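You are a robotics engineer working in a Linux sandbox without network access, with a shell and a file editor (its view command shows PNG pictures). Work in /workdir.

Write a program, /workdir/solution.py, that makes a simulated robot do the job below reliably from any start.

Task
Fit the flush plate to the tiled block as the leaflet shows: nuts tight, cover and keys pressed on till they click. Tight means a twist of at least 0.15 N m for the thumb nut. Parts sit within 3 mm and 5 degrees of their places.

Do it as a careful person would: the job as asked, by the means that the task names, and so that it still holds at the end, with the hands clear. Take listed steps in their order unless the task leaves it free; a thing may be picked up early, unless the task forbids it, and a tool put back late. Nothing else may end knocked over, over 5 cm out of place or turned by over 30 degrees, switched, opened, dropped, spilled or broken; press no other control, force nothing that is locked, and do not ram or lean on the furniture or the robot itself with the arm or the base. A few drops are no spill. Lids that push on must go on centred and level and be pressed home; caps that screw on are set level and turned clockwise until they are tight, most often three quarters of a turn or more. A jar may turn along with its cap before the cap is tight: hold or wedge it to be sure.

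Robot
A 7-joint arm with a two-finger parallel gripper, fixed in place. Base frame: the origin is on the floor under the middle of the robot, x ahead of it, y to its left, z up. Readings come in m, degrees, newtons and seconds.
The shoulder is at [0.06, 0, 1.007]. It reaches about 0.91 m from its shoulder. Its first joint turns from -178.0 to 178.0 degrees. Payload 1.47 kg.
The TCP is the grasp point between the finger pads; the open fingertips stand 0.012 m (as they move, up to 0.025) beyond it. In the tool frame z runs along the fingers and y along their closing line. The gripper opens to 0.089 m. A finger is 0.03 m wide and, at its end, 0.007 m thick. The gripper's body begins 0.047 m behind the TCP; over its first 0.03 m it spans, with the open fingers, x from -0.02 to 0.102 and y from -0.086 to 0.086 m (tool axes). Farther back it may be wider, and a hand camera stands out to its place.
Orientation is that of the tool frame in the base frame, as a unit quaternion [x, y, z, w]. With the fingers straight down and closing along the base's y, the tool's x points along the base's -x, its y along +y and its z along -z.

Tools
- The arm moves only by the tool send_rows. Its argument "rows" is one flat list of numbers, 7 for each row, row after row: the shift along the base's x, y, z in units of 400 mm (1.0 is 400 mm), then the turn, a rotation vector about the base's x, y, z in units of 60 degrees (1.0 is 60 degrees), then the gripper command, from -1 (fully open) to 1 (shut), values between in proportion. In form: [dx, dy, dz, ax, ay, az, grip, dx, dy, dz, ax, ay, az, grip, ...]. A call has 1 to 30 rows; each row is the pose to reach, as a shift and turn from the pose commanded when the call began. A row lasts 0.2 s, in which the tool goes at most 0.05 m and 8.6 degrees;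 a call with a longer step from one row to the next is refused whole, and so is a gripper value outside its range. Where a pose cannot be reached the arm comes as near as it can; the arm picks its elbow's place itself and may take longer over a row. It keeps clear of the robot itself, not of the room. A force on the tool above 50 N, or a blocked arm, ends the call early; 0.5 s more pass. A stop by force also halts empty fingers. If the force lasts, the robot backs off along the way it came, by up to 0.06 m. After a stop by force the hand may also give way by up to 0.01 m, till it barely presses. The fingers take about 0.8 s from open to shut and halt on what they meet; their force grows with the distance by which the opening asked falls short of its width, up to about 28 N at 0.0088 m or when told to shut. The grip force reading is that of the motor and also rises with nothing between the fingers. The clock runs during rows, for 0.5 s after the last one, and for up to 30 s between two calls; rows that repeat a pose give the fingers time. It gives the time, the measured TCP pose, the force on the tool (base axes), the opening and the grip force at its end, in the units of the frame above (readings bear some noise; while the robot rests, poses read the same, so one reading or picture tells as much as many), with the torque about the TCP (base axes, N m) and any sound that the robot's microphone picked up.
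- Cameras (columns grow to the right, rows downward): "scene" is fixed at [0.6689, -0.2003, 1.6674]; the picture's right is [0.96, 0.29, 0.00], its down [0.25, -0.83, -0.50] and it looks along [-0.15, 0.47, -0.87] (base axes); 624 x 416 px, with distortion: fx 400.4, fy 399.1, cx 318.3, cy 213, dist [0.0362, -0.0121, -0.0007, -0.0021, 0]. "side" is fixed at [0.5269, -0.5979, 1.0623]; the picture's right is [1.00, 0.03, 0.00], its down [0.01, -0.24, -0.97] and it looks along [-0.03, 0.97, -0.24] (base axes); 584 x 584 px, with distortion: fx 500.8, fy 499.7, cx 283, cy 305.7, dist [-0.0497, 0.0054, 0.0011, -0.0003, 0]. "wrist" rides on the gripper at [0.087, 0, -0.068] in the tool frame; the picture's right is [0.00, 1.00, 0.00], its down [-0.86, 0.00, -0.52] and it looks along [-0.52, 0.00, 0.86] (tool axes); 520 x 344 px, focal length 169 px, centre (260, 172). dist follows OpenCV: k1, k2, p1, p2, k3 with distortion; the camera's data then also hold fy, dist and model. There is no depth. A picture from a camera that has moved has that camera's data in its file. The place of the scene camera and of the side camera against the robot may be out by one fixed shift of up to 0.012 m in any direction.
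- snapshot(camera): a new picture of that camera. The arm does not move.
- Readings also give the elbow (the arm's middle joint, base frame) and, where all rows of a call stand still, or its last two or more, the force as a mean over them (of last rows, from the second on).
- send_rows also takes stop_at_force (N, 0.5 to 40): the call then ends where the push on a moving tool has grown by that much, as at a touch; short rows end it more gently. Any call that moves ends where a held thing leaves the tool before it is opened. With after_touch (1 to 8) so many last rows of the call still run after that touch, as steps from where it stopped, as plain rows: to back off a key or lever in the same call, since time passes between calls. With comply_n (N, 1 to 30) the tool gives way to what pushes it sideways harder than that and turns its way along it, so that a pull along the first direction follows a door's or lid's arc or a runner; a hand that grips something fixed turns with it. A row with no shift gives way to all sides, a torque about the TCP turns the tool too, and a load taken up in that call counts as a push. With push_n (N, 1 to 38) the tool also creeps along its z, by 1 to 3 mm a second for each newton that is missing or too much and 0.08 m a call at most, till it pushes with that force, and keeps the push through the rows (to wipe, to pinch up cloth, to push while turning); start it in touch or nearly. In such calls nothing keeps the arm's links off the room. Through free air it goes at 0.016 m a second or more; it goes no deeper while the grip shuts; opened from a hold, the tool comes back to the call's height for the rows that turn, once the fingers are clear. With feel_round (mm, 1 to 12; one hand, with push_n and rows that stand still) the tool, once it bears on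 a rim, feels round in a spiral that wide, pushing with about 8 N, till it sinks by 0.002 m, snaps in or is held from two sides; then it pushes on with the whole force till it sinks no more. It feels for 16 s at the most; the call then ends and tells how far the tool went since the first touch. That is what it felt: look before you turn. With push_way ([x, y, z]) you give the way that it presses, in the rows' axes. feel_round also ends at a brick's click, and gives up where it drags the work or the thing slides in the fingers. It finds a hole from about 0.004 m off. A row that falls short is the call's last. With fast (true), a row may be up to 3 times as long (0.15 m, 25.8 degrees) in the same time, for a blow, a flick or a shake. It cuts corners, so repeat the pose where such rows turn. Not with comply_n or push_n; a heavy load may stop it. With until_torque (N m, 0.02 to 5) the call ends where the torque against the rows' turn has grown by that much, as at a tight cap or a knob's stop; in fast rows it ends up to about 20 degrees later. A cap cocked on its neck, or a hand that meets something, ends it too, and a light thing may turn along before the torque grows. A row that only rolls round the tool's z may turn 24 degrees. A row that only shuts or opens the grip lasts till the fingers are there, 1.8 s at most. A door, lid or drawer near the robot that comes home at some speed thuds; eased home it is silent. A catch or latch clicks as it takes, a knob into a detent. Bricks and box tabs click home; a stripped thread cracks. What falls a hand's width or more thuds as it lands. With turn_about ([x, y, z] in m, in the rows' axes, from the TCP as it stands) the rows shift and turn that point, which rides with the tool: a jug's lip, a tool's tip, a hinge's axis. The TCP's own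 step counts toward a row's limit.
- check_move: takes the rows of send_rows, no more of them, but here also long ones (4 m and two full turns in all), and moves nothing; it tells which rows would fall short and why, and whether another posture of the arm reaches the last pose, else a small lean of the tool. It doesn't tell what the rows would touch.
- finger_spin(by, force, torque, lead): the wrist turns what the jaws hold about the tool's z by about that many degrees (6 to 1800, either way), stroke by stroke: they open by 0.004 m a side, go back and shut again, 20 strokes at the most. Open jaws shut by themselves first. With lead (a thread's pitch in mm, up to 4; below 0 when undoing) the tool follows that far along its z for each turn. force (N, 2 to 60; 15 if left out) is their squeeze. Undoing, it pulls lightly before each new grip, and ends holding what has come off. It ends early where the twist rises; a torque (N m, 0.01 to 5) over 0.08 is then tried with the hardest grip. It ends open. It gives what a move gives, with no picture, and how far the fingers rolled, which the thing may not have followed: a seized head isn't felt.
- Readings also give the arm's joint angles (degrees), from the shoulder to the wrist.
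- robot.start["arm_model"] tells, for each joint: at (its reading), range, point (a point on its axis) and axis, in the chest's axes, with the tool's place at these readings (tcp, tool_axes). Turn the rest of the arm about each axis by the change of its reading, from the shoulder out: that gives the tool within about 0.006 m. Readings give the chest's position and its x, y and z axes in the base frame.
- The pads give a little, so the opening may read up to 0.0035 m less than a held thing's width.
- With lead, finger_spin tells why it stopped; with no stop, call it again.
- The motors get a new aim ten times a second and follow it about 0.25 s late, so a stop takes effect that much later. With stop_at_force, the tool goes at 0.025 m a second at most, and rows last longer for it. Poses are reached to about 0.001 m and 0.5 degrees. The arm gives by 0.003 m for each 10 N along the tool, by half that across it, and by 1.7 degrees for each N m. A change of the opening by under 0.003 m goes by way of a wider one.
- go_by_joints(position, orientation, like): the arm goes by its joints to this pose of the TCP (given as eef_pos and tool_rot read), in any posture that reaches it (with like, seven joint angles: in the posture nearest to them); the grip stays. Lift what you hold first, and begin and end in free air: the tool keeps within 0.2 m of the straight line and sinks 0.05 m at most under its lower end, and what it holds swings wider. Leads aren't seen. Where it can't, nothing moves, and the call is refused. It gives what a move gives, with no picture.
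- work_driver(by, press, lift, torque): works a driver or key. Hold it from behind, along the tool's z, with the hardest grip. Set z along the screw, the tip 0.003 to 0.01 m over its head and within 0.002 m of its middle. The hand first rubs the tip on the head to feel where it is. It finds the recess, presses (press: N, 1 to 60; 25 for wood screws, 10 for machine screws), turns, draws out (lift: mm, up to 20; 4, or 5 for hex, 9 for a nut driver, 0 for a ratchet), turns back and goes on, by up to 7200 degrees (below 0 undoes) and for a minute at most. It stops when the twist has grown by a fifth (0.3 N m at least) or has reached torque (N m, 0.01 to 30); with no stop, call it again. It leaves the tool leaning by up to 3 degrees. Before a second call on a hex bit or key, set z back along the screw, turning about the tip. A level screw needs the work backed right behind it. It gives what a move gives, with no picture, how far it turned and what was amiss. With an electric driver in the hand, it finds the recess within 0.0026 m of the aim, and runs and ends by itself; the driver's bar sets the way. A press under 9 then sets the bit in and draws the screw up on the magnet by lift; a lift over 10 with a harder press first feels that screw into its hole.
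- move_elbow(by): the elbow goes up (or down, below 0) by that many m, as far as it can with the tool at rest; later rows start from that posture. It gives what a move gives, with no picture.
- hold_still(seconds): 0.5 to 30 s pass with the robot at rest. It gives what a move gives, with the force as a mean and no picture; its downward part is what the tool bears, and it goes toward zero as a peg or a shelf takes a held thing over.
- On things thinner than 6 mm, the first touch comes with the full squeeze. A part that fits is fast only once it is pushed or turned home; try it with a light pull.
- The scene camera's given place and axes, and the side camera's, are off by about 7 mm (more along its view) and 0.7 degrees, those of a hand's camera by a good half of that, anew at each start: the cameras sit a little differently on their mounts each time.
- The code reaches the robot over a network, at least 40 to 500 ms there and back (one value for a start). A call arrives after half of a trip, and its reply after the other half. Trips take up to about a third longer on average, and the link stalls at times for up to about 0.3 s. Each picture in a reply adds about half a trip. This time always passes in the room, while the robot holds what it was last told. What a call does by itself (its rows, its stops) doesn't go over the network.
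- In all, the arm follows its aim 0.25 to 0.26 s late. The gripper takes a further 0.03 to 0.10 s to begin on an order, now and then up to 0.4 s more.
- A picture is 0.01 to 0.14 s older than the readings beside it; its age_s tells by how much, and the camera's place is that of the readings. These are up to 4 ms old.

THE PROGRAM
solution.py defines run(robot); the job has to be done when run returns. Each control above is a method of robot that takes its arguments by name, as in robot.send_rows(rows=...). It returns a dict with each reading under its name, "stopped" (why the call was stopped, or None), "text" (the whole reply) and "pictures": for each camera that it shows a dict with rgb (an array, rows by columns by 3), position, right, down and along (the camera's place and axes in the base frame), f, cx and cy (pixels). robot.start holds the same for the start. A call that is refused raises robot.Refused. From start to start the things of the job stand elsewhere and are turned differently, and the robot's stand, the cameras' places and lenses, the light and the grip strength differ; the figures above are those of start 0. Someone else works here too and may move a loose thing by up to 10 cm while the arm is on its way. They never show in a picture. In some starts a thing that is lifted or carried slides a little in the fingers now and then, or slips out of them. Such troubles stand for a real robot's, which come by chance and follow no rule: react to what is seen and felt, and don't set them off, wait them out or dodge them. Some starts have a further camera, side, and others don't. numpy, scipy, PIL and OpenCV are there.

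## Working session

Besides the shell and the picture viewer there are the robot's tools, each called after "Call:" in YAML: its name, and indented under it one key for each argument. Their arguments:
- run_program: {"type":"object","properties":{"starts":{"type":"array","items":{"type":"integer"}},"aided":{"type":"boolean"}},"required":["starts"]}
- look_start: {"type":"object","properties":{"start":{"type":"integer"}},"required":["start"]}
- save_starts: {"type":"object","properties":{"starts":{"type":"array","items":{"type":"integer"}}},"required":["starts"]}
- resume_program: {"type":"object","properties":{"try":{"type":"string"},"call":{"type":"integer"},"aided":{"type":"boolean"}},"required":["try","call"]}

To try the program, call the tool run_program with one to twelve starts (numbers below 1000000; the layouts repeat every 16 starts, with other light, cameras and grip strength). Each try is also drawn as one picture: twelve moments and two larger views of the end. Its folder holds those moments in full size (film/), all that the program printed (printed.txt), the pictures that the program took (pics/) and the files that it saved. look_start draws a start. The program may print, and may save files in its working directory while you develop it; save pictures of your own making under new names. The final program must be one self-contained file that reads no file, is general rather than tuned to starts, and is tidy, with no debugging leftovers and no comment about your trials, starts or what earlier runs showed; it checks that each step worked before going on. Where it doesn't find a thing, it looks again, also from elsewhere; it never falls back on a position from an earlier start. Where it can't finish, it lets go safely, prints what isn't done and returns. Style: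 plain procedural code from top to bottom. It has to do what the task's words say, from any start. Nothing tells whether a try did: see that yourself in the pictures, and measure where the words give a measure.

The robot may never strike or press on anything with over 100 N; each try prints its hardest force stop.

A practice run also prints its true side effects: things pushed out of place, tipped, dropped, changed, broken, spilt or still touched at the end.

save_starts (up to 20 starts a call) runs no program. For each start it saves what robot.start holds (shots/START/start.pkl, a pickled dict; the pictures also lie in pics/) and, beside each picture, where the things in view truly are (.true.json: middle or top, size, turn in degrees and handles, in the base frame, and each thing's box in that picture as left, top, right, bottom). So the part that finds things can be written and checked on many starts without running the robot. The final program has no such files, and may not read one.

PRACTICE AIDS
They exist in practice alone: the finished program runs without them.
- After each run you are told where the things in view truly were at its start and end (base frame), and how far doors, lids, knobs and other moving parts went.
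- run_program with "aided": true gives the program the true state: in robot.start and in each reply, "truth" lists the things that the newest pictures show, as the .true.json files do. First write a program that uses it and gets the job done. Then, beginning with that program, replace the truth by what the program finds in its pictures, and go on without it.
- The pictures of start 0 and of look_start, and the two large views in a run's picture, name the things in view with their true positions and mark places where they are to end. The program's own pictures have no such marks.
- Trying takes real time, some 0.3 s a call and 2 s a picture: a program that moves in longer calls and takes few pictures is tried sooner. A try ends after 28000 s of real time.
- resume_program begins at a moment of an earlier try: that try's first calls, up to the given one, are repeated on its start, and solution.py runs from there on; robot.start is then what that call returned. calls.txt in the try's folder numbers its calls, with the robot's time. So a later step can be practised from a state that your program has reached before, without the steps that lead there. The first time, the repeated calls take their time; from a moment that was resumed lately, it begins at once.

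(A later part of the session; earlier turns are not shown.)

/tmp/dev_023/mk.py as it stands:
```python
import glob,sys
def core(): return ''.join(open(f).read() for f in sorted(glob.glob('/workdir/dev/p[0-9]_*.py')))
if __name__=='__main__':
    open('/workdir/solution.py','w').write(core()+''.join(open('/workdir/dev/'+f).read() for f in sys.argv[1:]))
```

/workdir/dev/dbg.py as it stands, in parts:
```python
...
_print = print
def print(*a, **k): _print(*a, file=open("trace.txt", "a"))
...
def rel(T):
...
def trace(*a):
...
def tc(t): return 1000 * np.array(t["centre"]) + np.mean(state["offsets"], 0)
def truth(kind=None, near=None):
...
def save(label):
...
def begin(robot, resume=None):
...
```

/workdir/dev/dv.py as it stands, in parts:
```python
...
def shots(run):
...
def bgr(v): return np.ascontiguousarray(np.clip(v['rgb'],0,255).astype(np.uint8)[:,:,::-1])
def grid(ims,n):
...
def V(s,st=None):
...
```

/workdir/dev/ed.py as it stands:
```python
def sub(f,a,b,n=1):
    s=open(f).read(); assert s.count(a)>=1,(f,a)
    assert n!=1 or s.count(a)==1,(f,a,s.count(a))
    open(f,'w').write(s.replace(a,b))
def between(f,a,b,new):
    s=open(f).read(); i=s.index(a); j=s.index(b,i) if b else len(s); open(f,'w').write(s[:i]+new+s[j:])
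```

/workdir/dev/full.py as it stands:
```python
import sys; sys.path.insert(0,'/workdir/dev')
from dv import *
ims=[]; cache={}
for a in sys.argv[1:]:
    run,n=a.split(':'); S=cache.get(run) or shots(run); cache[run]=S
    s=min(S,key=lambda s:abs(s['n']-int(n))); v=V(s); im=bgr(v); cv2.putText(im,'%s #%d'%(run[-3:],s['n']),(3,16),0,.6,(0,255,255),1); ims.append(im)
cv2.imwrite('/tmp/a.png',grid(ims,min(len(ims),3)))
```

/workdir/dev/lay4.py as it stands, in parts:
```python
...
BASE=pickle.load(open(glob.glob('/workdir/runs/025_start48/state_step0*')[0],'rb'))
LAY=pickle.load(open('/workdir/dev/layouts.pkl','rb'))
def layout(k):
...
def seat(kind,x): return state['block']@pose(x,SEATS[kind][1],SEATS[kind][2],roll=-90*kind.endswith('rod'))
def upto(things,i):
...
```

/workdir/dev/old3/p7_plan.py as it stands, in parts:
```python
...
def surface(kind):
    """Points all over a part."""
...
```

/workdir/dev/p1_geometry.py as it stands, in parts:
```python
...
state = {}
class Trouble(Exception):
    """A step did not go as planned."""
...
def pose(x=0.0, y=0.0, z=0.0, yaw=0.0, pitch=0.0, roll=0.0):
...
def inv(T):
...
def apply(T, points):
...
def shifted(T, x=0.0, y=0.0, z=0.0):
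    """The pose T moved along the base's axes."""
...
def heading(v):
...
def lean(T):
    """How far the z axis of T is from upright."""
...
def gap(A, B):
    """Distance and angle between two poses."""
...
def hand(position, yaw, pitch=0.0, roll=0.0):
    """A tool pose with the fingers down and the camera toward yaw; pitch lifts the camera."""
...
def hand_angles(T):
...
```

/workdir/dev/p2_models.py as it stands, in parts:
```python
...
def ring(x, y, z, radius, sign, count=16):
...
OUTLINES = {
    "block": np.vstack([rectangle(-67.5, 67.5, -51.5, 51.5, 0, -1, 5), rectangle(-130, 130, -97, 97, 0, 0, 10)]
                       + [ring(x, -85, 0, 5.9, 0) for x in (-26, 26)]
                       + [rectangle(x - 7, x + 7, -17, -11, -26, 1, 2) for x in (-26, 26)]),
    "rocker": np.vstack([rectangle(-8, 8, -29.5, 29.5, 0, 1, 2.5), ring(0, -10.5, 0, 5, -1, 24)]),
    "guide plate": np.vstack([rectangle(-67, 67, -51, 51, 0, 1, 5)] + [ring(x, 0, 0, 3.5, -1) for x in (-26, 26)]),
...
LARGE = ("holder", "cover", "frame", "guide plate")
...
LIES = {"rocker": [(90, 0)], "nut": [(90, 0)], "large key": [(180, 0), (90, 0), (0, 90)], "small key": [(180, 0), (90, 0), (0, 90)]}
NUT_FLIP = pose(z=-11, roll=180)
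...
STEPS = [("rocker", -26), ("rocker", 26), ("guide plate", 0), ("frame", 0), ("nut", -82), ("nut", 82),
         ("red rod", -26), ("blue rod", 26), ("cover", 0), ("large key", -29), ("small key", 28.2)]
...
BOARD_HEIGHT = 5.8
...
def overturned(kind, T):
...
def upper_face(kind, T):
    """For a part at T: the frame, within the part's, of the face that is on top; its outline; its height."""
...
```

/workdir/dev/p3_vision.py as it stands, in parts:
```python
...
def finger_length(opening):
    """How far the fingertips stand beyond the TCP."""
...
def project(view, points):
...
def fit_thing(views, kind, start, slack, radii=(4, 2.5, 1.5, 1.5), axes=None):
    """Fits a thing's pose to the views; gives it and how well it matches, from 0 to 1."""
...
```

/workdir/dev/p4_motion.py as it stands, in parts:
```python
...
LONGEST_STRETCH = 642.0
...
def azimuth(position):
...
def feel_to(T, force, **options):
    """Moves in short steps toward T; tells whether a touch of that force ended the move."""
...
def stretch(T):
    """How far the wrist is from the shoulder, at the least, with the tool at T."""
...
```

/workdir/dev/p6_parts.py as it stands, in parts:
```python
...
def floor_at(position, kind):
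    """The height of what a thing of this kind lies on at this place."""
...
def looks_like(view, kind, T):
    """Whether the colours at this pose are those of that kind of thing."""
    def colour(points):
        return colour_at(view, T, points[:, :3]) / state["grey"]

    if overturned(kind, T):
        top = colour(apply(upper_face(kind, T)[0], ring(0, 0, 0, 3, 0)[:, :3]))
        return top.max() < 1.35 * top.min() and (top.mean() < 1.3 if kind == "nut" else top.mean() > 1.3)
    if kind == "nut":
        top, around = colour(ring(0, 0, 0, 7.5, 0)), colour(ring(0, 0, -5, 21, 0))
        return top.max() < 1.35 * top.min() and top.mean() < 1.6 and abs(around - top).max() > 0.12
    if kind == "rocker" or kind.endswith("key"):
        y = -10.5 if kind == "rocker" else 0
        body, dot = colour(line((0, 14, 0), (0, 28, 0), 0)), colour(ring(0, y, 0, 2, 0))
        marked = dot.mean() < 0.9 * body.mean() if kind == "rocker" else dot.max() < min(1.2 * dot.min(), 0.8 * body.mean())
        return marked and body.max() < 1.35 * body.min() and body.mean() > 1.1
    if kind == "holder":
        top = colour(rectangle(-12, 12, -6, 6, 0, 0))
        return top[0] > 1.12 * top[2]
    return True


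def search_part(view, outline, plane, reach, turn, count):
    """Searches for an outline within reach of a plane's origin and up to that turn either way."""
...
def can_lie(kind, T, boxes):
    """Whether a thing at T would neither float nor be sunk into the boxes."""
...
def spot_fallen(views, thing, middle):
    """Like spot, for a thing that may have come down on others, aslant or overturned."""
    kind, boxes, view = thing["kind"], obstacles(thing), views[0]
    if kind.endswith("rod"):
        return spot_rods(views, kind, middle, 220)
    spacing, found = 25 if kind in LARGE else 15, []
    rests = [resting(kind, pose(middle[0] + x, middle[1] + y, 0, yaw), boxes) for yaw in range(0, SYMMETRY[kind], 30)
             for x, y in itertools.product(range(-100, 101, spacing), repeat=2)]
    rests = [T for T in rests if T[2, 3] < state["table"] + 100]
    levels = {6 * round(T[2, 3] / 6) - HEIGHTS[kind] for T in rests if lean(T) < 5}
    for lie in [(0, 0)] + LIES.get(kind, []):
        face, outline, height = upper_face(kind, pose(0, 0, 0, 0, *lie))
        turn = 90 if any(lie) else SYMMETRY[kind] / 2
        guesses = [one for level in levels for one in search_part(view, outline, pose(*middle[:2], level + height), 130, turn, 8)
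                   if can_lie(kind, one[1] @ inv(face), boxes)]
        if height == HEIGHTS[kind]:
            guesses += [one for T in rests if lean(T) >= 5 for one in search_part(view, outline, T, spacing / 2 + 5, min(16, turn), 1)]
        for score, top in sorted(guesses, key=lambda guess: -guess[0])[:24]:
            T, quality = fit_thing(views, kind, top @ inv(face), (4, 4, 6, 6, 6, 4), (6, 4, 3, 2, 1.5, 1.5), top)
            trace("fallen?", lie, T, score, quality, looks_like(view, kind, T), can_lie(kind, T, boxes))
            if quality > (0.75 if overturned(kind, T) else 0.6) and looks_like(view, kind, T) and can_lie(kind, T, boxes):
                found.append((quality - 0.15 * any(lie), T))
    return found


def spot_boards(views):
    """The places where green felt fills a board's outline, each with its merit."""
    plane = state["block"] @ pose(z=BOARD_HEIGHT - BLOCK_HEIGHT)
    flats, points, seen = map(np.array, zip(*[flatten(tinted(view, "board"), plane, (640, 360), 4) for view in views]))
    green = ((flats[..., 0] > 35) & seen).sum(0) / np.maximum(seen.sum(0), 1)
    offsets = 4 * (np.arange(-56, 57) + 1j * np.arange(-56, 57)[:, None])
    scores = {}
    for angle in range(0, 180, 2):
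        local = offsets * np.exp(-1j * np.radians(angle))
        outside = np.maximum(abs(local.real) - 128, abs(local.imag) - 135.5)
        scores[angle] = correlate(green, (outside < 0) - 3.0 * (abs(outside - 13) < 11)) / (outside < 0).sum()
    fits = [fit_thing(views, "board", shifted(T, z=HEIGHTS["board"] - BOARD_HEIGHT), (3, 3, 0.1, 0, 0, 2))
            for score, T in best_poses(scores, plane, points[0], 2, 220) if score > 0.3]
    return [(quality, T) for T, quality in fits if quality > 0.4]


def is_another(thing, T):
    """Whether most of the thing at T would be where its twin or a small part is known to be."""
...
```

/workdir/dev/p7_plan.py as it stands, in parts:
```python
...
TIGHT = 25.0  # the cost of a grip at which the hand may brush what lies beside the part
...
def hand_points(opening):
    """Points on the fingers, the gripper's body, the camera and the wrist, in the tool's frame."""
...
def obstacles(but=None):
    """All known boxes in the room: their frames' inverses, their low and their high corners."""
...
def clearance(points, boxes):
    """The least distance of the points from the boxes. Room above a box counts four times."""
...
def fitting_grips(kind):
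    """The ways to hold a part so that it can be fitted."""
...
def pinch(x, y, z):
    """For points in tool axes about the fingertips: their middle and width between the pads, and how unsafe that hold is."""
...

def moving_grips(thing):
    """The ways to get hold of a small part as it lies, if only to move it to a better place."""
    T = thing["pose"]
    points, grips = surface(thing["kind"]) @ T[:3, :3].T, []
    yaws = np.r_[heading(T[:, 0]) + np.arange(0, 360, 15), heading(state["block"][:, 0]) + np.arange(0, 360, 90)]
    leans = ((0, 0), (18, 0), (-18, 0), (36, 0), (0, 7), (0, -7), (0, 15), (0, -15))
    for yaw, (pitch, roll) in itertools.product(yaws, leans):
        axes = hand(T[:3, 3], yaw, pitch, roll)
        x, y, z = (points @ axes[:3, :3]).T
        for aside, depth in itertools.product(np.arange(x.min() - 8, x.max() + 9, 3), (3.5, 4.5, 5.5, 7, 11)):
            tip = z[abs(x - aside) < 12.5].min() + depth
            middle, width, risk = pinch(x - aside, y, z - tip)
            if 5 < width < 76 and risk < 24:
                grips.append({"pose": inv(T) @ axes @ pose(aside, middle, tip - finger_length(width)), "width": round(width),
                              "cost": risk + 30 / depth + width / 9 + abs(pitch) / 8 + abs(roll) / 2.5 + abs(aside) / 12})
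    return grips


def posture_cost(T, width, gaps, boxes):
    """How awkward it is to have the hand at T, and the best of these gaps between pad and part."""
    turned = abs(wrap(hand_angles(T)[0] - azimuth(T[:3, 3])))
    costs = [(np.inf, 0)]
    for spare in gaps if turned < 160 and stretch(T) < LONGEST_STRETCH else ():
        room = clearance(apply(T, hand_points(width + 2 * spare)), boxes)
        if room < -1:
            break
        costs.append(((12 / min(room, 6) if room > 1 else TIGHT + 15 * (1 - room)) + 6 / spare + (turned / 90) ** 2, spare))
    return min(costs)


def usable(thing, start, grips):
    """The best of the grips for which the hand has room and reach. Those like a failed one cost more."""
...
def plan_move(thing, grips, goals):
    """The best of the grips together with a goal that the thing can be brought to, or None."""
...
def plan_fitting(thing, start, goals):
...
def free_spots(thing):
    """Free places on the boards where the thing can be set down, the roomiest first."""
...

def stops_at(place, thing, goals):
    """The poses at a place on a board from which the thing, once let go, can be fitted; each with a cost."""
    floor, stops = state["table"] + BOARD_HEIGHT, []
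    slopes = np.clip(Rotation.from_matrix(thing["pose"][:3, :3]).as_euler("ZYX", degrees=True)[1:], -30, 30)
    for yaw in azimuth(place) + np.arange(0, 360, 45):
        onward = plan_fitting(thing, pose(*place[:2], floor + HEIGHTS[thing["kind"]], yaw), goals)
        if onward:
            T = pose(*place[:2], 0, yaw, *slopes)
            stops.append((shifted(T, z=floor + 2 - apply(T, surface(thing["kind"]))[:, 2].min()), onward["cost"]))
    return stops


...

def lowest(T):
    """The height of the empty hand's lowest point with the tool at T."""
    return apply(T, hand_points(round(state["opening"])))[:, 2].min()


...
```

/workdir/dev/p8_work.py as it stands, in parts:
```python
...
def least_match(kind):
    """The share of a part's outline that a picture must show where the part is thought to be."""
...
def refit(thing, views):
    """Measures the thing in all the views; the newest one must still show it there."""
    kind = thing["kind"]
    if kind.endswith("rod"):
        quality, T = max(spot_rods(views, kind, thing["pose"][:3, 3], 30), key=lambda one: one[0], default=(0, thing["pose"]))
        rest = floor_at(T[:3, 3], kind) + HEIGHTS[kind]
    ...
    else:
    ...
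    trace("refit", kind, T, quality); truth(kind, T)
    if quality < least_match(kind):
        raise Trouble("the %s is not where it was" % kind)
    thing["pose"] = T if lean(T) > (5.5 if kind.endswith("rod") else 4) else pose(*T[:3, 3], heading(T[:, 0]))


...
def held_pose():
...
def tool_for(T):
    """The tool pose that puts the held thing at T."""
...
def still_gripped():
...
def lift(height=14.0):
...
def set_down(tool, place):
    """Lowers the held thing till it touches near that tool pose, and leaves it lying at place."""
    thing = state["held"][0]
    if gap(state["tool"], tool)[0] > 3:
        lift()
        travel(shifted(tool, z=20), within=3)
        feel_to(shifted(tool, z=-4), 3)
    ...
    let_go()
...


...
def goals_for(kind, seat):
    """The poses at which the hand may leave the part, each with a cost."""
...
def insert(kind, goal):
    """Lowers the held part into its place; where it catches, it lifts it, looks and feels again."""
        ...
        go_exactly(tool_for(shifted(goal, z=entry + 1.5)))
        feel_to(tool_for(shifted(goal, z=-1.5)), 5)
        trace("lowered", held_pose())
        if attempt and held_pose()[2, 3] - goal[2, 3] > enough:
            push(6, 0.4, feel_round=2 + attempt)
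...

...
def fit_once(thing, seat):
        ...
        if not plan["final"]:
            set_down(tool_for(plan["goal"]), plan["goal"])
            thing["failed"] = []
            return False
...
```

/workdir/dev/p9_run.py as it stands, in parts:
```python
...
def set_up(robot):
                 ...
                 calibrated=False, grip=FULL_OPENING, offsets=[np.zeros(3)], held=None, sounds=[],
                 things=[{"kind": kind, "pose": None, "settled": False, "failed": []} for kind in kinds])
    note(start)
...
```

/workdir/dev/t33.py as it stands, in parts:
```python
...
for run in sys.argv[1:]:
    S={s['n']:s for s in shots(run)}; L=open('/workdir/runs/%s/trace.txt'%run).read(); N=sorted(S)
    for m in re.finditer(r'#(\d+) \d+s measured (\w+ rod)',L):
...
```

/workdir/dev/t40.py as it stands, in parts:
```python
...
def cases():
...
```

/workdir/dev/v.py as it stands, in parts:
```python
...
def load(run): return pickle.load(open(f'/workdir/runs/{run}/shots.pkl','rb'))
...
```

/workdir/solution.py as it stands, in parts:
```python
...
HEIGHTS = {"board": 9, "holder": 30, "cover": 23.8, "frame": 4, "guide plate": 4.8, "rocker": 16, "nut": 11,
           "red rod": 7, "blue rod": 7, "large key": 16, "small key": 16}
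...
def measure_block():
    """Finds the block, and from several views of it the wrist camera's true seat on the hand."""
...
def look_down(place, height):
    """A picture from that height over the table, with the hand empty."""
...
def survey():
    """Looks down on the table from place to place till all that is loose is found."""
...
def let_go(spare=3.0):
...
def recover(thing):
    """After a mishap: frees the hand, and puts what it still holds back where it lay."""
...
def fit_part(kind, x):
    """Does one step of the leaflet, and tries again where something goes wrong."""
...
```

```bash
cd /workdir/dev; cat > /tmp/e.py <<'E'
import sys; sys.path.insert(0,'/workdir/dev')
from ed import *
f='p6_parts.py'
between(f,'        for score, top in sorted(guesses','def spot_boards','''        guesses = (top for _, top in sorted(guesses, key=lambda guess: -guess[0]) if not is_another(thing, top @ inv(face)))
        for top in itertools.islice(guesses, 24):
            T, quality = fit_thing(views, kind, top @ inv(face), (4, 4, 6, 6, 6, 4), (6, 4, 3, 2, 1.5, 1.5), top)
            trace("fallen?", lie, T, quality, looks_like(view, kind, T), can_lie(kind, T, boxes))
            if not overturned(kind, T) and quality > 0.6 and looks_like(view, kind, T):
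                found.append((quality, T))
            elif quality > (0.75 if kind == "nut" else 0.88) and looks_like(view, kind, T) and can_lie(kind, T, boxes):
                found.append((quality - 0.15, T))
    return found


''')
sub(f,'''        return top.max() < 1.35 * top.min() and (top.mean() < 1.3 if kind == "nut" else top.mean() > 1.3)
''','''        return top.max() < min(1.11 * top.min(), 1.1) if kind == "nut" else 1.3 < top.max() < 1.35 * top.min()
''')
sub(f,'''    if overturned(kind, T):
        top = colour''','''    if overturned(kind, T) and (kind != "nut" or lean(T) < 135):
        top = colour''')
sub(f,'''        top, around = colour(ring(0, 0, 0, 7.5, 0)), colour(ring(0, 0, -5, 21, 0))''','''        top, around = colour(ring(0, 0, -11 * (lean(T) > 90), 7.5, 0)), colour(ring(0, 0, -5, 21, 0))''')
f='p7_plan.py'
between(f,'def moving_grips','def posture_cost','''def moving_grips(thing, leans, depths):
    """The ways to get hold of a small part as it lies, with the hand at these pitches and rolls."""
    T = thing["pose"]
    points, grips = surface(thing["kind"]) @ T[:3, :3].T, []
    along = heading((T @ upper_face(thing["kind"], T)[0] if overturned(thing["kind"], T) else T)[:, 0])
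    yaws = np.r_[along + np.arange(0, 360, 15), heading(state["block"][:, 0]) + np.arange(0, 360, 90)]
    for yaw, (pitch, roll) in itertools.product(yaws, leans):
        axes = hand(T[:3, 3], yaw, pitch, roll)
        x, y, z = (points @ axes[:3, :3]).T
        for aside, depth in itertools.product(np.arange(x.min() - 8, x.max() + 9, 3), depths):
            tip = z[abs(x - aside) < 12.5].min() + depth
            middle, width, risk = pinch(x - aside, y, z - tip)
            if 5 < width < 76 and risk < 24:
                grips.append({"pose": inv(T) @ axes @ pose(aside, middle, tip - finger_length(width)), "width": round(width),
                              "cost": risk + 30 / depth + width / 9 + abs(pitch) / 8 + abs(roll) / 2.5 + abs(aside) / 12})
    return grips


def fingers_down(T):
    _, pitch, roll = hand_angles(T)
    return -40 < pitch < 80 and abs(roll) < 40


''')
sub(f,'for spare in gaps if turned < 160 and stretch(T) < LONGEST_STRETCH else ():','for spare in gaps if turned < 160 and stretch(T) < LONGEST_STRETCH and fingers_down(T) else ():')
between(f,'def stops_at','def lowest','''def laid_at(place, kind, T, extra=np.zeros((0, 3))):
    """The pose of a thing that is turned like T and lies on a board at place, with extra points above it too."""
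    low = (np.vstack([surface(kind), extra]) @ T[2, :3]).min()
    return shifted(T, *(np.r_[place[:2], state["table"] + BOARD_HEIGHT - low] - T[:3, 3]))


def any_grips(thing):
    """The usable grips by which the thing can be moved as it lies."""
    leans = ((0, 0), (18, 0), (-18, 0), (36, 0), (0, 7), (0, -7), (0, 15), (0, -15))
    kind = thing["kind"]
    return usable(thing, thing["pose"], fitting_grips(kind) if kind in LARGE else moving_grips(thing, leans, (3.5, 4.5, 5.5, 7, 11)))


def plan_staging(thing, tilt, onward):
    """A move that leaves the thing so tilted on a free spot, or None; onward gives the cost of going on from a pose."""
    grips = any_grips(thing)
    for place in free_spots(thing)[:40:8] if grips else ():
        stops = [pose(yaw=yaw) @ tilt for yaw in azimuth(place) + np.arange(0, 360, 45)]
        stops = [(shifted(T, z=2), onward(T)) for T in (laid_at(place, thing["kind"], T) for T in stops)]
        plan = plan_move(thing, grips, [stop for stop in stops if stop[1] < np.inf])
        if plan:
            return plan
    return None


def plan_turning(thing):
    """A move that turns an overturned thing a quarter turn toward upright, or else makes room for that; or None."""
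    kind, T = thing["kind"], thing["pose"]
    leans = ((-30, 0), (-30, 7), (-30, -7), (-22, 0), (0, 0))
    grips = []
    for grip in moving_grips(thing, leans, (5.5, 8, 11, 14, 17, 20)):
        for lie in [pose(pitch=90), pose(pitch=-90)] if lean(T) > 135 else [pose()]:
            if fingers_down(lie @ grip["pose"]) and abs(hand_angles(lie @ grip["pose"])[2]) < 5:
                end = laid_at((0, 0), kind, lie, apply(grip["pose"], hand_points(grip["width"])))
                drop = end[2, 3] - laid_at((0, 0), kind, lie)[2, 3]
                grips += [dict(grip, end=shifted(end, z=1.5), cost=grip["cost"] + drop)] * int(drop < 9)
    here = usable(thing, T, grips)[:12]
    for place in free_spots(thing)[:40:8]:
        turns = [pose(*place[:2], 0, yaw) for yaw in azimuth(place) + np.arange(0, 360, 30)]
        plans = [plan_move(thing, [grip], [(turn @ grip["end"], 0) for turn in turns]) for grip in here]
        if any(plans):
            return min(filter(None, plans), key=lambda plan: plan["cost"])
    grips = sorted(grips, key=lambda grip: grip["cost"])[:60]
    return plan_staging(thing, T, lambda stop: min([grip["cost"] for grip in usable(thing, stop, grips)], default=np.inf))


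def choose_plan(thing, goals):
    """A plan to fit the thing at once or, where that is too awkward, to move it to a free spot first."""
    def onward(stop):
        plan = plan_fitting(thing, laid_at(stop[:3, 3], kind, pose(yaw=heading(stop[:, 0]))), goals)
        return plan["cost"] if plan and plan["cost"] < cost - 10 else np.inf

    kind, T = thing["kind"], thing["pose"]
    direct, staging = plan_fitting(thing, T, goals), None
    cost = direct["cost"] if direct else np.inf
    if cost > TIGHT + 8 and overturned(kind, T):
        staging = plan_turning(thing)
    elif cost > TIGHT + 8:
        slopes = Rotation.from_matrix(T[:3, :3]).as_euler("ZYX", degrees=True)[1:]
        staging = plan_staging(thing, pose(0, 0, 0, 0, *np.clip(slopes, -30, 30)), onward)
    if staging and staging["cost"] < cost + 20:
        return dict(staging, final=False)
    if direct:
        return dict(direct, final=True)
    raise Trouble("there is no way to grip the %s" % kind)


''')
f='p8_work.py'
sub(f,'''    if quality < least_match(kind):
        raise Trouble("the %s is not where it was" % kind)
    thing["pose"] = T if lean(T) > (5.5 if kind.endswith("rod") else 4) else pose(*T[:3, 3], heading(T[:, 0]))
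''','''    if quality >= least_match(kind):
        thing["pose"] = T if lean(T) > (5.5 if kind.endswith("rod") else 4) else pose(*T[:3, 3], heading(T[:, 0]))
    elif all(gap(thing["pose"], missed)[0] > 4 for missed in thing["missed"]):
        thing["missed"].append(thing["pose"])
        raise Trouble("the %s is not where it was" % kind)
''')
sub(f,'''    """Measures the thing in all the views; the newest one must still show it there."""''','''    """Measures the thing in all the views. Where the newest one does not show it, it is to be sought once more."""''')
sub(f,'''        feel_to(tool_for(shifted(goal, z=-1.5)), 5)
        trace("lowered", held_pose())
''','''        feel_to(tool_for(shifted(goal, z=-5 if kind == "nut" else -1.5)), 5)
        trace("lowered", held_pose())
        if kind == "nut" and held_pose()[2, 3] < goal[2, 3] - 3 and still_gripped():
            state["held"][0]["pose"] = state["held"][0]["pose"] @ NUT_FLIP
            raise Trouble("the nut is upside down, for its thread does not meet the stud's")
''')
sub(f,'''            set_down(tool_for(plan["goal"]), plan["goal"])
            thing["failed"] = []''','''            set_down(tool_for(plan["goal"]), laid_at(plan["goal"][:3, 3], kind, plan["goal"]))
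            thing["failed"] = []''')
sub('p9_run.py','"failed": []}','"failed": [], "missed": []}')
E
python3 /tmp/e.py; cat lay4.py
```

```text
from dv import *
import copy
BASE=pickle.load(open(glob.glob('/workdir/runs/025_start48/state_step0*')[0],'rb'))
LAY=pickle.load(open('/workdir/dev/layouts.pkl','rb'))
def layout(k):
    B,things=copy.deepcopy(LAY[k]); state.update(BASE); state.update(block=B,things=things,table=740.,held=None)
    for t in things: t.update(failed=[],settled=False)
    return things
def seat(kind,x): return state['block']@pose(x,SEATS[kind][1],SEATS[kind][2],roll=-90*kind.endswith('rod'))
def upto(things,i):
    for k,x in STEPS[:i]:
        t=[t for t in things if t['kind']==k and not t['settled']]
        if t: t[0].update(settled=True,pose=seat(k,x))
def desc(th,p):
    T=th['pose']@p['pose']; a=hand_angles(inv(state['block'])@T)
    return '%s%.0f'%('' if p['final'] else 'S',p['cost'])+('' if p['final'] else '(w%d sp%.0f ypr%s tip%s)'%(p['width'],p['spare'],np.round(a).astype(int).tolist(),np.round(apply(inv(th['pose'])@T,(0,0,finger_length(p['width']))),0).astype(int).tolist())).replace(' ',' ').replace(', ',',')
if __name__=='__main__':
  for k in map(int,sys.argv[1:]):
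    things=layout(k); out=[]
    for kind,x in STEPS:
        loose=[t for t in things if t['kind']==kind and not t['settled']]; S=seat(kind,x)
        if not loose: out.append(kind+':MISSING'); continue
        th=min(loose,key=lambda t:gap(t['pose'],S)[0]); t0=time.time()
        try: r=desc(th,choose_plan(th,goals_for(kind,S)))
        except Trouble: r='FAIL%s'%(rel(th['pose']),)
        out.append(kind[:3]+':'+r+('(%.0fs)'%(time.time()-t0) if time.time()-t0>3 else ''))
        th.update(pose=S,settled=True)
    print(k,*out,flush=True)
```

```bash
cd /workdir/dev; cat > /tmp/e.py <<'E'
import sys; sys.path.insert(0,'/workdir/dev')
from ed import *
f='p8_work.py'
sub(f,'''        feel_to(tool_for(shifted(goal, z=-5 if kind == "nut" else -1.5)), 5)
        trace("lowered", held_pose())
        if kind == "nut" and held_pose()[2, 3] < goal[2, 3] - 3 and still_gripped():
''','''        touched = feel_to(tool_for(shifted(goal, z=-1.5)), 5)
        trace("lowered", held_pose())
        if kind == "nut" and not touched and not feel_to(tool_for(shifted(goal, z=-5)), 5) and still_gripped():
''')
sub(f,'if gap(state["tool"], tool)[0] > 3:\n        lift()','if max(gap(state["tool"], tool)) > 3:\n        lift()')
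sub('lay4.py','t.update(failed=[],','t.update(failed=[],missed=[],')
E
python3 /tmp/e.py; cat > t43.py <<'E'
from lay4 import *
rng=np.random.default_rng(int(sys.argv[1]))
for i,lie in [(1,(90,0)),(4,(90,0)),(4,(180,0)),(9,(180,0)),(10,(180,0)),(9,(90,0)),(10,(0,90))]:
    k=rng.integers(16); things=layout(k); upto(things,i); kind,x=STEPS[i]; S=seat(kind,x)
    th=[t for t in things if t['kind']==kind and not t['settled']][0]
    while True:
        p=apply(state['block'],(rng.uniform(-300,300),rng.uniform(-190,80),0)); T=pose(*p,rng.uniform(0,360))@pose(0,0,0,0,*lie)
        T=shifted(T,z=floor_at(p,kind)-apply(T,surface(kind))[:,2].min())
        if clearance(apply(T,surface(kind))+(0,0,1),obstacles(th))>1: break
    th['pose']=T; out=[]
    for n in range(5):
        t0=time.time()
        try: p=choose_plan(th,goals_for(kind,S))
        except Trouble: out.append('FAIL'); break
        out.append('%s%.0f w%d p%.0f>%.0f lean%.0f z+%.1f (%.0fs);'%('F' if p['final'] else 'S',p['cost'],p['width'],hand_angles(th['pose']@p['pose'])[1],hand_angles(p['goal']@p['pose'])[1],lean(p['goal']),p['goal'][2,3]-laid_at(p['goal'][:3,3],kind,p['goal'])[2,3],time.time()-t0))
        if p['final']: break
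        th['pose']=laid_at(p['goal'][:3,3],kind,p['goal'])
    print(k,kind,lie,np.round(rel(T)[0]),*out,flush=True)
E
export OMP_NUM_THREADS=1; (timeout 560 python3 t43.py 0 > /tmp/o0.txt 2>&1 & timeout 560 python3 t43.py 1 > /tmp/o1.txt 2>&1; wait); cat /tmp/o0.txt /tmp/o1.txt
```

```text
13 rocker (90, 0) [-138. -179.  -31.] S50 w59 p-22>68 lean0 z+1.5 (2s); F8 w16 p0>0 lean0 z+14.2 (0s);
10 nut (90, 0) [188.  56.  -4.] S25 w11 p0>0 lean90 z+2.0 (5s); S18 w24 p-22>68 lean0 z+1.5 (2s); F8 w24 p0>0 lean0 z+50.2 (0s);
15 nut (180, 0) [-298.   42.  -40.] S20 w24 p-22>68 lean90 z+3.0 (3s); S18 w24 p-22>68 lean0 z+1.5 (2s); F8 w24 p0>0 lean0 z+50.2 (0s);
11 large key (180, 0) [ 88. -24.  24.] S21 w64 p-22>68 lean90 z+1.5 (4s); S23 w64 p-22>68 lean0 z+1.5 (4s); F10 w51 p0>0 lean0 z+54.2 (0s);
7 small key (180, 0) [288.  -5. -40.] S23 w64 p-22>68 lean90 z+1.5 (4s); S23 w64 p-22>68 lean0 z+1.5 (3s); F11 w64 p0>0 lean0 z+54.2 (0s);
15 large key (90, 0) [113. -85.  26.] S22 w64 p-22>68 lean0 z+1.5 (4s); F10 w51 p0>0 lean0 z+54.2 (0s);
9 small key (0, 90) [234.  62.  -8.] S27 w16 p-0>-0 lean90 z+2.0 (9s); S19 w37 p-30>60 lean0 z+1.5 (4s); F11 w64 p0>0 lean0 z+54.2 (0s);
7 rocker (90, 0) [-113.  -76.   15.] S24 w59 p-30>60 lean0 z+1.8 (2s); F10 w16 p0>0 lean0 z+14.2 (0s);
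8 nut (90, 0) [ 173. -108.  -28.] S25 w11 p0>0 lean90 z+2.0 (5s); S18 w24 p-22>68 lean0 z+1.5 (2s); F8 w24 p0>0 lean0 z+50.2 (0s);
15 nut (180, 0) [ -58. -135.  -46.] S22 w24 p-22>68 lean90 z+3.0 (3s); S18 w24 p-22>68 lean0 z+1.5 (2s); F8 w24 p0>0 lean0 z+50.2 (0s);
2 large key (180, 0) [288.  70. -40.] S23 w64 p-30>60 lean90 z+1.5 (4s); S22 w64 p-30>60 lean0 z+1.5 (3s); F10 w64 p0>0 lean0 z+54.2 (0s);
4 small key (180, 0) [  10. -159.  -46.] S31 w37 p-0>-0 lean180 z+2.0 (10s); S21 w64 p-22>68 lean90 z+1.5 (4s); S23 w64 p-22>68 lean0 z+1.5 (3s); F11 w64 p0>0 lean0 z+54.2 (0s);
8 large key (90, 0) [-276.  -47.  -15.] S23 w64 p-30>60 lean0 z+1.5 (3s); F10 w64 p0>0 lean0 z+54.2 (0s);
5 small key (0, 90) [85. 40. 56.] S20 w37 p-30>60 lean0 z+1.5 (3s); F11 w64 p0>0 lean0 z+54.2 (0s);
```

```bash
cd /workdir/dev
cat > x11.py <<'E'
_locate = locate
class Done(Exception): pass
def locate(thing):
    view = _locate(thing)
    if not thing.get("faked"):
        thing.update(faked=True, pose=thing["pose"] @ pose(z=-HEIGHTS[thing["kind"]], pitch=180))
    return view
_put_in = put_in
def put_in(kind, goal, seat):
    if kind.endswith("key"):
        recover(state["held"][0]); raise Done
    _put_in(kind, goal, seat)
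def screw_down():
    let_go(); raise Done
def run(robot):
    begin(robot)
    out = []
    try:
        measure_block(); survey()
        for step in (0, 2, 4, 9, 10):
            kind, x = STEPS[step]
            if step == 2:
                for t in state["things"]:
                    if t["kind"] == kind: t["faked"] = True
            state.update(step=step, tag=kind); save("step%d" % step); trace("STEP", step, kind, 0)
            try:
                fit_part(kind, x)
            except Done:
                trace("DONE"); look_down(state["tool"][:3, 3], 225); truth(kind)
            except (Trouble, RuntimeError) as e:
                trace("STEPFAIL", step, str(e)); out.append(step)
                if state["held"]: recover(state["held"][0])
    except Exception:
        print(traceback.format_exc()[-900:]); _print("CRASH", state.get("step"), traceback.format_exc()[-100:])
    _print("failed steps", out)
E
python3 mk.py dbg.py x11.py; python3 -c "exec(open('/workdir/solution.py').read())"
```

```text
(no output)
```

Call:
run_program:
  starts: [114,115,116]
  aided: true

```text
start 114: the program ran to its end; ended at 910 s after 542 calls; force stops 0; side effects: none; picture: runs/034_start114/film.png
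truly, at the start (base frame, m): rocker middle [0.145, 0.494, 0.748], turned 10.0 degrees; push rod middle [0.593, 0.12, 0.753], turned 169.0 degrees; rocker middle [0.272, 0.431, 0.748], turned 86.0 degrees; push rod middle [0.494, 0.122, 0.747], turned 115.0 degrees; guide plate middle [0.117, 0.645, 0.754], turned -45.0 degrees; mounting frame middle [0.259, 0.704, 0.753], turned -45.0 degrees; thumb nut middle [0.398, 0.234, 0.745], turned 176.0 degrees; thumb nut middle [0.57, 0.084, 0.745], turned -67.0 degrees; cover plate middle [0.693, 0.269, 0.758], turned -45.0 degrees; large flush key middle [0.528, 0.228, 0.754], turned -45.0 degrees; small flush key middle [0.582, 0.175, 0.754], turned -45.0 degrees; rocker board middle [0.215, 0.66, 0.744], turned -45.0 degrees
truly, at the end (base frame, m): rocker middle [0.145, 0.494, 0.748], turned 10.0 degrees; push rod middle [0.594, 0.12, 0.753], turned 170.0 degrees; rocker middle [0.445, 0.475, 0.768], turned 135.0 degrees; push rod middle [0.494, 0.122, 0.747], turned 115.0 degrees; guide plate middle [0.456, 0.448, 0.789], turned -45.0 degrees; mounting frame middle [0.259, 0.704, 0.753], turned -45.0 degrees; thumb nut middle [0.124, 0.61, 0.751], turned -164.0 degrees; thumb nut middle [0.398, 0.507, 0.801], turned -81.0 degrees; cover plate middle [0.693, 0.269, 0.758], turned -45.0 degrees; large flush key middle [0.223, 0.539, 0.754], turned 43.0 degrees; small flush key middle [0.517, 0.218, 0.754], turned 146.0 degrees; key board middle [0.651, 0.226, 0.758], turned -45.0 degrees; tiled block middle [0.456, 0.449, 0.769], turned -45.0 degrees
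failed steps []

start 115: the program ran to its end; ended at 878 s after 420 calls; force stops 0; side effects: none; picture: runs/034_start115/film.png
truly, at the start (base frame, m): rocker middle [0.264, 0.457, 0.754], turned 128.0 degrees; push rod middle [0.71, 0.008, 0.747], turned -40.0 degrees; rocker middle [0.306, 0.333, 0.748], turned -91.0 degrees; push rod middle [0.777, 0.004, 0.747], turned 149.0 degrees; guide plate middle [0.161, 0.602, 0.754], turned -47.0 degrees; mounting frame middle [0.305, 0.658, 0.753], turned -47.0 degrees; thumb nut middle [0.442, 0.188, 0.745], turned -89.0 degrees; thumb nut middle [0.565, 0.074, 0.745], turned -118.0 degrees; cover plate middle [0.728, 0.233, 0.758], turned -45.0 degrees; large flush key middle [0.564, 0.193, 0.754], turned -45.0 degrees; small flush key middle [0.624, 0.109, 0.754], turned 87.0 degrees; tiled block middle [0.491, 0.414, 0.769], turned -45.0 degrees; key board middle [0.686, 0.191, 0.758], turned -45.0 degrees
truly, at the end (base frame, m): rocker middle [0.264, 0.457, 0.754], turned 128.0 degrees; push rod middle [0.71, 0.008, 0.747], turned -40.0 degrees; rocker middle [0.481, 0.439, 0.768], turned 135.0 degrees; push rod middle [0.777, 0.004, 0.747], turned 149.0 degrees; guide plate middle [0.492, 0.414, 0.789], turned -45.0 degrees; mounting frame middle [0.305, 0.658, 0.753], turned -47.0 degrees; thumb nut middle [0.433, 0.472, 0.801], turned -112.0 degrees; thumb nut middle [0.565, 0.074, 0.745], turned -118.0 degrees; cover plate middle [0.728, 0.233, 0.758], turned -45.0 degrees; large flush key middle [0.195, 0.54, 0.754], turned 76.0 degrees; small flush key middle [0.565, 0.17, 0.754], turned 108.0 degrees; key board middle [0.686, 0.191, 0.758], turned -45.0 degrees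; tiled block middle [0.491, 0.414, 0.769], turned -45.0 degrees
failed steps [10]

start 116: the program ran to its end; ended at 940 s after 432 calls; force stops 0; side effects: none; picture: runs/034_start116/film.png
truly, at the start (base frame, m): rocker middle [0.266, 0.402, 0.754], turned -46.0 degrees; push rod middle [0.785, -0.089, 0.747], turned 14.0 degrees; rocker middle [0.43, 0.176, 0.748], turned -11.0 degrees; push rod middle [0.696, -0.012, 0.753], turned 38.0 degrees; guide plate middle [0.191, 0.479, 0.754], turned -46.0 degrees; mounting frame middle [0.335, 0.536, 0.753], turned -46.0 degrees; thumb nut middle [0.533, 0.017, 0.745], turned -136.0 degrees; thumb nut middle [0.823, -0.024, 0.745], turned 43.0 degrees; cover plate middle [0.764, 0.127, 0.758], turned -45.0 degrees; large flush key middle [0.503, 0.11, 0.748], turned -56.0 degrees; small flush key middle [0.653, 0.033, 0.754], turned -45.0 degrees; rocker board middle [0.29, 0.493, 0.744], turned -46.0 degrees; tiled block middle [0.527, 0.308, 0.769], turned -45.0 degrees
truly, at the end (base frame, m): rocker middle [0.266, 0.402, 0.754], turned -46.0 degrees; push rod middle [0.785, -0.089, 0.747], turned 14.0 degrees; rocker middle [0.516, 0.333, 0.768], turned 135.0 degrees; push rod middle [0.696, -0.012, 0.753], turned 38.0 degrees; guide plate middle [0.527, 0.308, 0.789], turned -45.0 degrees; mounting frame middle [0.335, 0.536, 0.753], turned -46.0 degrees; thumb nut middle [0.469, 0.366, 0.801], turned 143.0 degrees; thumb nut middle [0.823, -0.024, 0.745], turned 43.0 degrees; cover plate middle [0.764, 0.127, 0.758], turned -45.0 degrees; large flush key middle [0.184, 0.461, 0.754], turned 75.0 degrees; small flush key middle [0.601, 0.063, 0.754], turned 96.0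 degrees; key board middle [0.721, 0.085, 0.758], turned -45.0 degrees; tiled block middle [0.527, 0.308, 0.769], turned -45.0 degrees
failed steps [10]
```

```bash
cd /workdir/dev; cat > tc.py <<'E'
# tc.py run pattern n [pattern2]: very compact trace: plan/locate/refit/trouble with true tilt
import sys,re
L=open('/workdir/runs/%s/trace.txt'%sys.argv[1]).read().split('\n'); i=next(i for i,l in enumerate(L) if sys.argv[2] in l); out=[]
r=lambda s:re.sub(r'(-?\d+)\.\d\b',r'\1',s).replace(', ',',')
for l in L[i:]:
    if len(out)>int(sys.argv[3]): break
    l=l.split(' | tcp')[0]
    m=re.match(r'(#\d+) \d+s (\S+) ?(.*)',l)
    if l.startswith('   truth') and out and 'T:' not in out[-1][-30:] and ('refit' in out[-1] or 'fallen' in out[-1] or 'TROUBLE' in out[-1]): out[-1]+=' T:'+r(re.sub(r'.*?(\[.*?\]) yaw (\S+) tilt (\d+).*',r'\1 t\3',l))
    elif m and m.group(2) not in('down','fallen?','hold','set','spun','pressed','block'):
        t=r(re.sub(r'^(large key|small key|red rod|blue rod|guide plate|rocker|nut|frame|cover) ','',m.group(3)))
        if m.group(2)=='plan': t=re.sub(r'\] \[.*','] ',t,1)+'-> '+t[t.rindex('[',0,t.rindex('[')):]
        out.append('%s %s %s'%(m.group(1),m.group(2),t[:110]))
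print('\n'.join(out))
E
python3 tc.py 034_start114 "STEP 4" 75
```

```text
#224 STEP 4 nut 0
#226 locate [110,-193,-35] [44,0,-0] 2 0.92
#228 refit [110,-193,-46] [-135,2,-179] 0.76 T:[110,-193,-41] t0
#228 plan False 19.89 24 6 [44,-22,-0] -> [-349,-121,-25] [39,90,0]
#236 TROUBLE the fingers did not close on the nut T:[110,-193,-41] t0
#241 locate [104,-134,-46] [44,0,180] 1 0.32
#243 locate [104,-133,-46] [44,0,180] 2 0
#245 refit [104,-133,-46] [44,2,-180] 0.92 T:[104,-133,-41] t0
#245 plan False 30.05 24 6 [-135,-22,-0] -> [-349,-121,-25] [39,90,0]
#260 locate [-348,-124,-28] [-120,90,-162] 1 0.82
#262 refit [-348,-124,-29] [-137,89,-179] 0.62 T:[-351,-128,-29] t90
#262 plan False 18.41 24 6 [41,-22,-0] -> [-349,-121,-27] [39,0,0]
#280 locate [-349,-121,-29] [39,-0,-0] 2 0.68
#282 refit [-348,-121,-29] [39,0,0] 0.78 T:[-349,-121,-35] t180
#282 plan True 8.02 24 6 [129,0,-0] -> [-82,0,21] [-0,0,0]
#293 lowered [-81,-0,19] [-0,-0,-0]
#294 TROUBLE the nut is upside down,for its thread does not meet the stud's T:[-82,0,25] t180
#303 locate None 0 0.57
#307 fallen [-349,-120,-26] [44,0,-1] T:[-348,-120,-35] t180
#309 locate None 0 0.53
#319 locate [337,-177,-35] [44,0,0] 2 0
#321 refit [337,-177,-35] [44,-0,0] 0.76 T:[338,-177,-41] t0
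#321 plan False 25.03 24 6 [90,0,-0] -> [-229,-101,-27] [73,0,0]
#335 locate None 1 0
#339 fallen [-231,-100,-25] [44,-4,-3] T:[-348,-120,-35] t180
#341 locate [-230,-101,-25] [44,-4,-3] 3 0.74
#343 refit [-230,-100,-27] [44,-3,-2] 0.74 T:[-230,-101,-35] t0
#343 plan True 8.05 24 6 [134,-2,-3] -> [-82,0,21] [-0,0,0]
#352 SLID 0.81
#355 lowered [-81,-0,21] [0,-0,0]
#359 DONE 
#361 STEP 9 large key 0
#363 locate [206,-105,-24] [0,-0,0] 2 1
#365 refit [206,-105,-41] [-179,-0,-180] 0.95 T:[206,-105,-32] t0
#365 plan False 21 64 6 [0,-22,-0] -> [-229,-101,-13] [28,90,0]
#380 locate [-228,-101,-14] [116,89,88] 1 0.98
#382 refit [-228,-102,-15] [-66,89,-94] 0.68 T:[-235,-105,-15] t90
#382 plan False 23 64 6 [28,-30,-0] -> [-229,-101,-22] [118,0,0]
#396 locate None 0 0.68
#400 fallen [-228,-102,-39] [-61,-0,-179] T:[-229,-101,-30] t178
#402 locate [-228,-102,-39] [-60,-0,-179] 1 1
#404 refit [-228,-102,-38] [-61,-0,-177] 0.93 T:[-229,-101,-30] t178
#404 plan False 20.98 65 6 [119,-30,-0] -> [-229,-101,-13] [118,90,0]
#422 locate [-230,-102,-14] [-169,89,71] 1 0.97
#424 refit [-229,-102,-14] [-57,88,-176] 0.93 T:[-225,-108,-15] t90
#424 plan False 22 64 6 [119,-30,-0] -> [-229,-101,-22] [88,0,0]
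#441 locate [-228,-101,-24] [88,0,0] 2 0.97
#443 refit [-228,-101,-24] [88,0,0] 0.89 T:[-228,-101,-32] t0
#443 plan True 9.49 51 6 [178,0,-0] -> [266,39,30] [0,0,0]
#453 DONE 
#455 STEP 10 small key 0
#457 locate [282,-105,-24] [0,0,-0] 2 1
#459 refit [282,-105,-41] [-179,-1,179] 1 T:[282,-105,-32] t0
#459 plan False 22.39 64 6 [0,-22,-0] -> [205,-120,-20] [160,90,0]
#473 locate [206,-121,-21] [-179,89,20] 1 0
#475 refit [206,-122,-22] [-42,88,157] 0.93 T:[213,-123,-22] t90
#475 plan False 23.86 64 6 [160,-30,-0] -> [205,-120,-22] [70,0,0]
#489 locate None 0 0.67
#493 fallen [204,-122,-41] [-110,-0,-179] T:[204,-121,-32] t180
#495 locate [204,-122,-41] [-110,-0,-179] 1 1
#497 refit [204,-122,-40] [-110,-0,179] 0.55 T:[204,-121,-32] t180
#497 plan False 21.61 64 6 [70,-30,-0] -> [205,-120,-20] [70,90,0]
#513 locate [205,-120,-21] [149,89,78] 1 1
#515 refit [205,-121,-22] [-112,86,176] 0.69 T:[202,-127,-22] t90
#515 plan False 24.95 64 6 [70,-30,-0] -> [205,-120,-22] [-169,0,0]
#529 locate [206,-121,-24] [-169,0,0] 2 0.99
#531 refit [206,-121,-24] [-168,0,-0] 0.91 T:[206,-120,-32] t0
#531 plan True 9.19 37 6 [101,0,-0] -> [323,39,30] [-180,0,0]
#540 DONE /workdir/dev/tc.py:12: DeprecationWarning: 'count' is passed as positional argument
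  if m.group(2)=='plan': t=re.sub(r'\] \[.*','] ',t,1)+'-> '+t[t.rindex('[',0,t.rindex('[')):]
```

```bash
cd /workdir/dev; python3 tc.py 034_start115 "STEP 10" 24; python3 tc.py 034_start116 "STEP 10" 20; grep -h followed /workdir/runs/034*/trace.txt | cut -c1-110; python3 an.py 034 | cut -c1-300
```

```text
#320 STEP 10 small key 0
#322 locate [309,-122,-24] [-48,-0,0] 2 1
#326 refit [309,-122,-40] [131,0,179] 0.91 T:[309,-121,-32] t0
#326 plan False 21.52 64 6 [131,-22,-0] -> [224,-120,-20] [-26,-90,0]
#340 locate [224,-119,-21] [54,-89,-80] 1 0.94
#342 refit [224,-119,-22] [136,-88,-163] 0.94 T:[231,-123,-22] t90
#342 plan False 23.69 64 6 [153,-30,-0] -> [224,-120,-22] [-116,0,0]
#357 locate None 0 0.67
#361 fallen [224,-119,-40] [-116,-1,-179] T:[224,-119,-32] t180
#363 locate [224,-119,-40] [-116,-1,-179] 1 1
#366 refit [224,-119,-40] [-116,-0,-179] 0.74 T:[225,-119,-32] t180
#366 plan False 21 64 6 [63,-30,-0] -> [224,-120,-20] [63,90,0]
#385 locate [224,-119,-21] [-42,89,-106] 1 1
#388 refit [223,-120,-22] [-119,87,176] 0.84 T:[220,-126,-22] t90
#388 plan False 23.22 64 6 [63,-30,-0] -> [224,-120,-22] [153,0,0]
#403 locate [224,-120,-24] [153,0,-0] 2 0.92
#403 TROUBLE there is no way to grip the small key T:[224,-120,-32] t0
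#408 locate [224,-120,-24] [153,0,-0] 2 0.89
#408 TROUBLE there is no way to grip the small key T:[224,-120,-32] t0
#413 locate [224,-120,-23] [153,0,-0] 2 0
#413 TROUBLE there is no way to grip the small key T:[224,-120,-32] t0
#420 locate [225,-120,-23] [153,0,-0] 2 0.92
#420 TROUBLE there is no way to grip the small key T:[224,-120,-32] t0
#420 STEPFAIL 10 often: there is no way to grip the small key
#333 STEP 10 small key 0
#335 locate [282,-104,-24] [-0,0,0] 2 1
#339 refit [282,-104,-40] [-179,-1,179] 0.99 T:[283,-104,-31] t0
#339 plan False 21.46 64 6 [0,-22,-0] -> [224,-119,-20] [141,90,0]
#355 locate [222,-119,-21] [22,90,-119] 1 0.95
#357 refit [223,-119,-22] [-53,88,164] 0.96 T:[229,-124,-22] t90
#357 plan False 23.56 64 6 [141,-30,-0] -> [224,-119,-22] [51,0,0]
#372 locate None 0 0.67
#376 fallen [225,-120,-41] [-128,-0,-180] T:[224,-119,-32] t180
#378 locate [225,-120,-41] [-128,-0,180] 1 1
#380 refit [224,-120,-40] [-128,-1,179] 0.91 T:[224,-119,-32] t180
#380 plan False 21 64 6 [51,-30,-0] -> [224,-119,-20] [51,90,0]
#399 locate [225,-119,-21] [172,89,120] 1 0.98
#401 refit [224,-120,-22] [-144,87,163] 0.82 T:[220,-125,-22] t90
#401 plan False 23.42 64 6 [51,-30,-0] -> [224,-119,-22] [141,0,0]
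#415 locate [225,-120,-24] [141,0,0] 2 1
#415 TROUBLE there is no way to grip the small key T:[225,-120,-32] t0
#420 locate [225,-121,-24] [140,0,0] 2 0.95
#420 TROUBLE there is no way to grip the small key T:[225,-120,-32] t0
#425 locate [225,-120,-24] [140,0,0] 2 0.93
#425 TROUBLE there is no way to grip the small key
#125 213s followed small key [278.8, -103.5, -24.1] [1.7, 0.0, 0.0] 3.53 | tcp [-23.9, -29.1, 76.8] F [0.0, -0
14 #224 nut: #236 the fingers did not close on ; #294 is upside down, for its thread does no; F F
14 #361 large key: F
14 #455 small key: F
15 #114 nut: #163 is upside down, for its thread does no;
15 #230 large key: F
15 #320 small key: F #403 there is no way to grip ; #408 there is no way to grip ; #413 there is no way to grip ; #420 there is no way to grip ; **FAIL**
16 #121 nut: #174 is upside down, for its thread does no;
16 #240 large key: F
16 #333 small key: F #415 there is no way to grip ; #420 there is no way to grip ; #425 there is no way to grip ; #432 there is no way to grip ; **FAIL**/workdir/dev/tc.py:12: DeprecationWarning: 'count' is passed as positional argument
  if m.group(2)=='plan': t=re.sub(r'\] \[.*','] ',t,1)+'-> '+t[t.rindex('[',0,t.rindex('[')):]
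/workdir/dev/tc.py:12: DeprecationWarning: 'count' is passed as positional argument
  if m.group(2)=='plan': t=re.sub(r'\] \[.*','] ',t,1)+'-> '+t[t.rindex('[',0,t.rindex('[')):]
```

```bash
cd /workdir/dev; sed -i 's/,t,1)+/,t,count=1)+/; s/(-?\\d+)\\.\\d\\b/(-?\\d+)\\.\\d(?=[],])/' tc.py; cat > t44.py <<'E'
# nut fits at the true place in look-down views: quality by background
from dv import *
import dv
rows=[]; ims=[]
for run in sorted(glob.glob('/workdir/runs/034_*')+glob.glob('/workdir/runs/033_*')+glob.glob('/workdir/runs/031_*')):
    S=shots(run.split('/')[-1]); seen=set()
    for s in S:
        if not s['st'].get('calibrated') or s['tag'] not in (None,'nut'): continue
        for t in s['truth'] or []:
            if t['name']!='thumb nut' or t['tilt'] not in (0,1,179,180) or t['centre'][2]<.7: continue
            v=V(s); P=1000*np.array(t['centre'])+np.mean(state['offsets'],0); eye=v['camera'][:3,3]
            if not(200<eye[2]-740<240 and np.linalg.norm((P-eye)[:2])<110) or s['w']<80: continue
            key=tuple(np.round(P/5))
            if key in seen: continue
            seen.add(key); rows.append((run[-3:],s,P))
pickle.dump(rows,open('/tmp/nuts.pkl','wb')); print(len(rows))
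E
cat > t45.py <<'E'
from dv import *
rows=pickle.load(open('/tmp/nuts.pkl','rb')); ims=[]; out=[]
for r,s,P in rows:
    v=V(s); T=pose(*P[:2],floor_at(P,'nut')+11 if P[2]<760 else P[2]+5.5)
    T2,q=fit_thing([v],'nut',T,(4,4,.3,0,0,0))
    sc=search_part(v,OUTLINES['nut'],T,8,.5,1)[0][0]
    out.append((q+sc,q,sc,gap(T,T2)[0],looks_like(v,'nut',T2),r,s['n'],v,T2,P[2]))
out.sort(key=lambda o:o[0])
for o in out[:12]:
    print('%.2f q%.2f s%.2f d%.1f %s %s #%d z%.0f'%(o[:7]+(o[9],)))
    v=o[7]; px=project(v,o[8][None,:3,3])[0]; z=5; M=np.array([[z,0,80-z*px[0]],[0,z,80-z*px[1]]]); im=cv2.warpAffine(bgr(v),M,(160,160),flags=cv2.INTER_CUBIC); ims.append(im)
print('median',np.median([o[1] for o in out]),np.median([o[3] for o in out]),np.percentile([o[3] for o in out],95))
cv2.imwrite('/tmp/a.png',grid(ims,12))
E
export OMP_NUM_THREADS=1; rm /tmp/a.png; python3 t44.py; python3 t45.py
```

```text
69
1.21 q0.50 s0.71 d0.2 True 114 #335 z751
1.29 q0.57 s0.72 d0.6 True 116 #159 z751
1.30 q0.70 s0.60 d0.2 True 114 #361 z801
1.30 q0.57 s0.72 d0.3 True t86 #335 z751
1.32 q0.60 s0.72 d0.7 True 106 #184 z795
1.37 q0.65 s0.72 d0.4 True 116 #219 z751
1.37 q0.72 s0.65 d0.6 True 112 #193 z795
1.39 q0.65 s0.74 d0.6 True 114 #280 z751
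1.39 q0.58 s0.81 d1.1 True t91 #253 z795
1.40 q0.65 s0.75 d0.6 True 115 #150 z751
1.40 q0.53 s0.87 d0.9 True t85 #210 z795
1.40 q0.80 s0.60 d0.3 True 115 #230 z801
median 0.85 0.5029874527141985 0.9722490930311924
```

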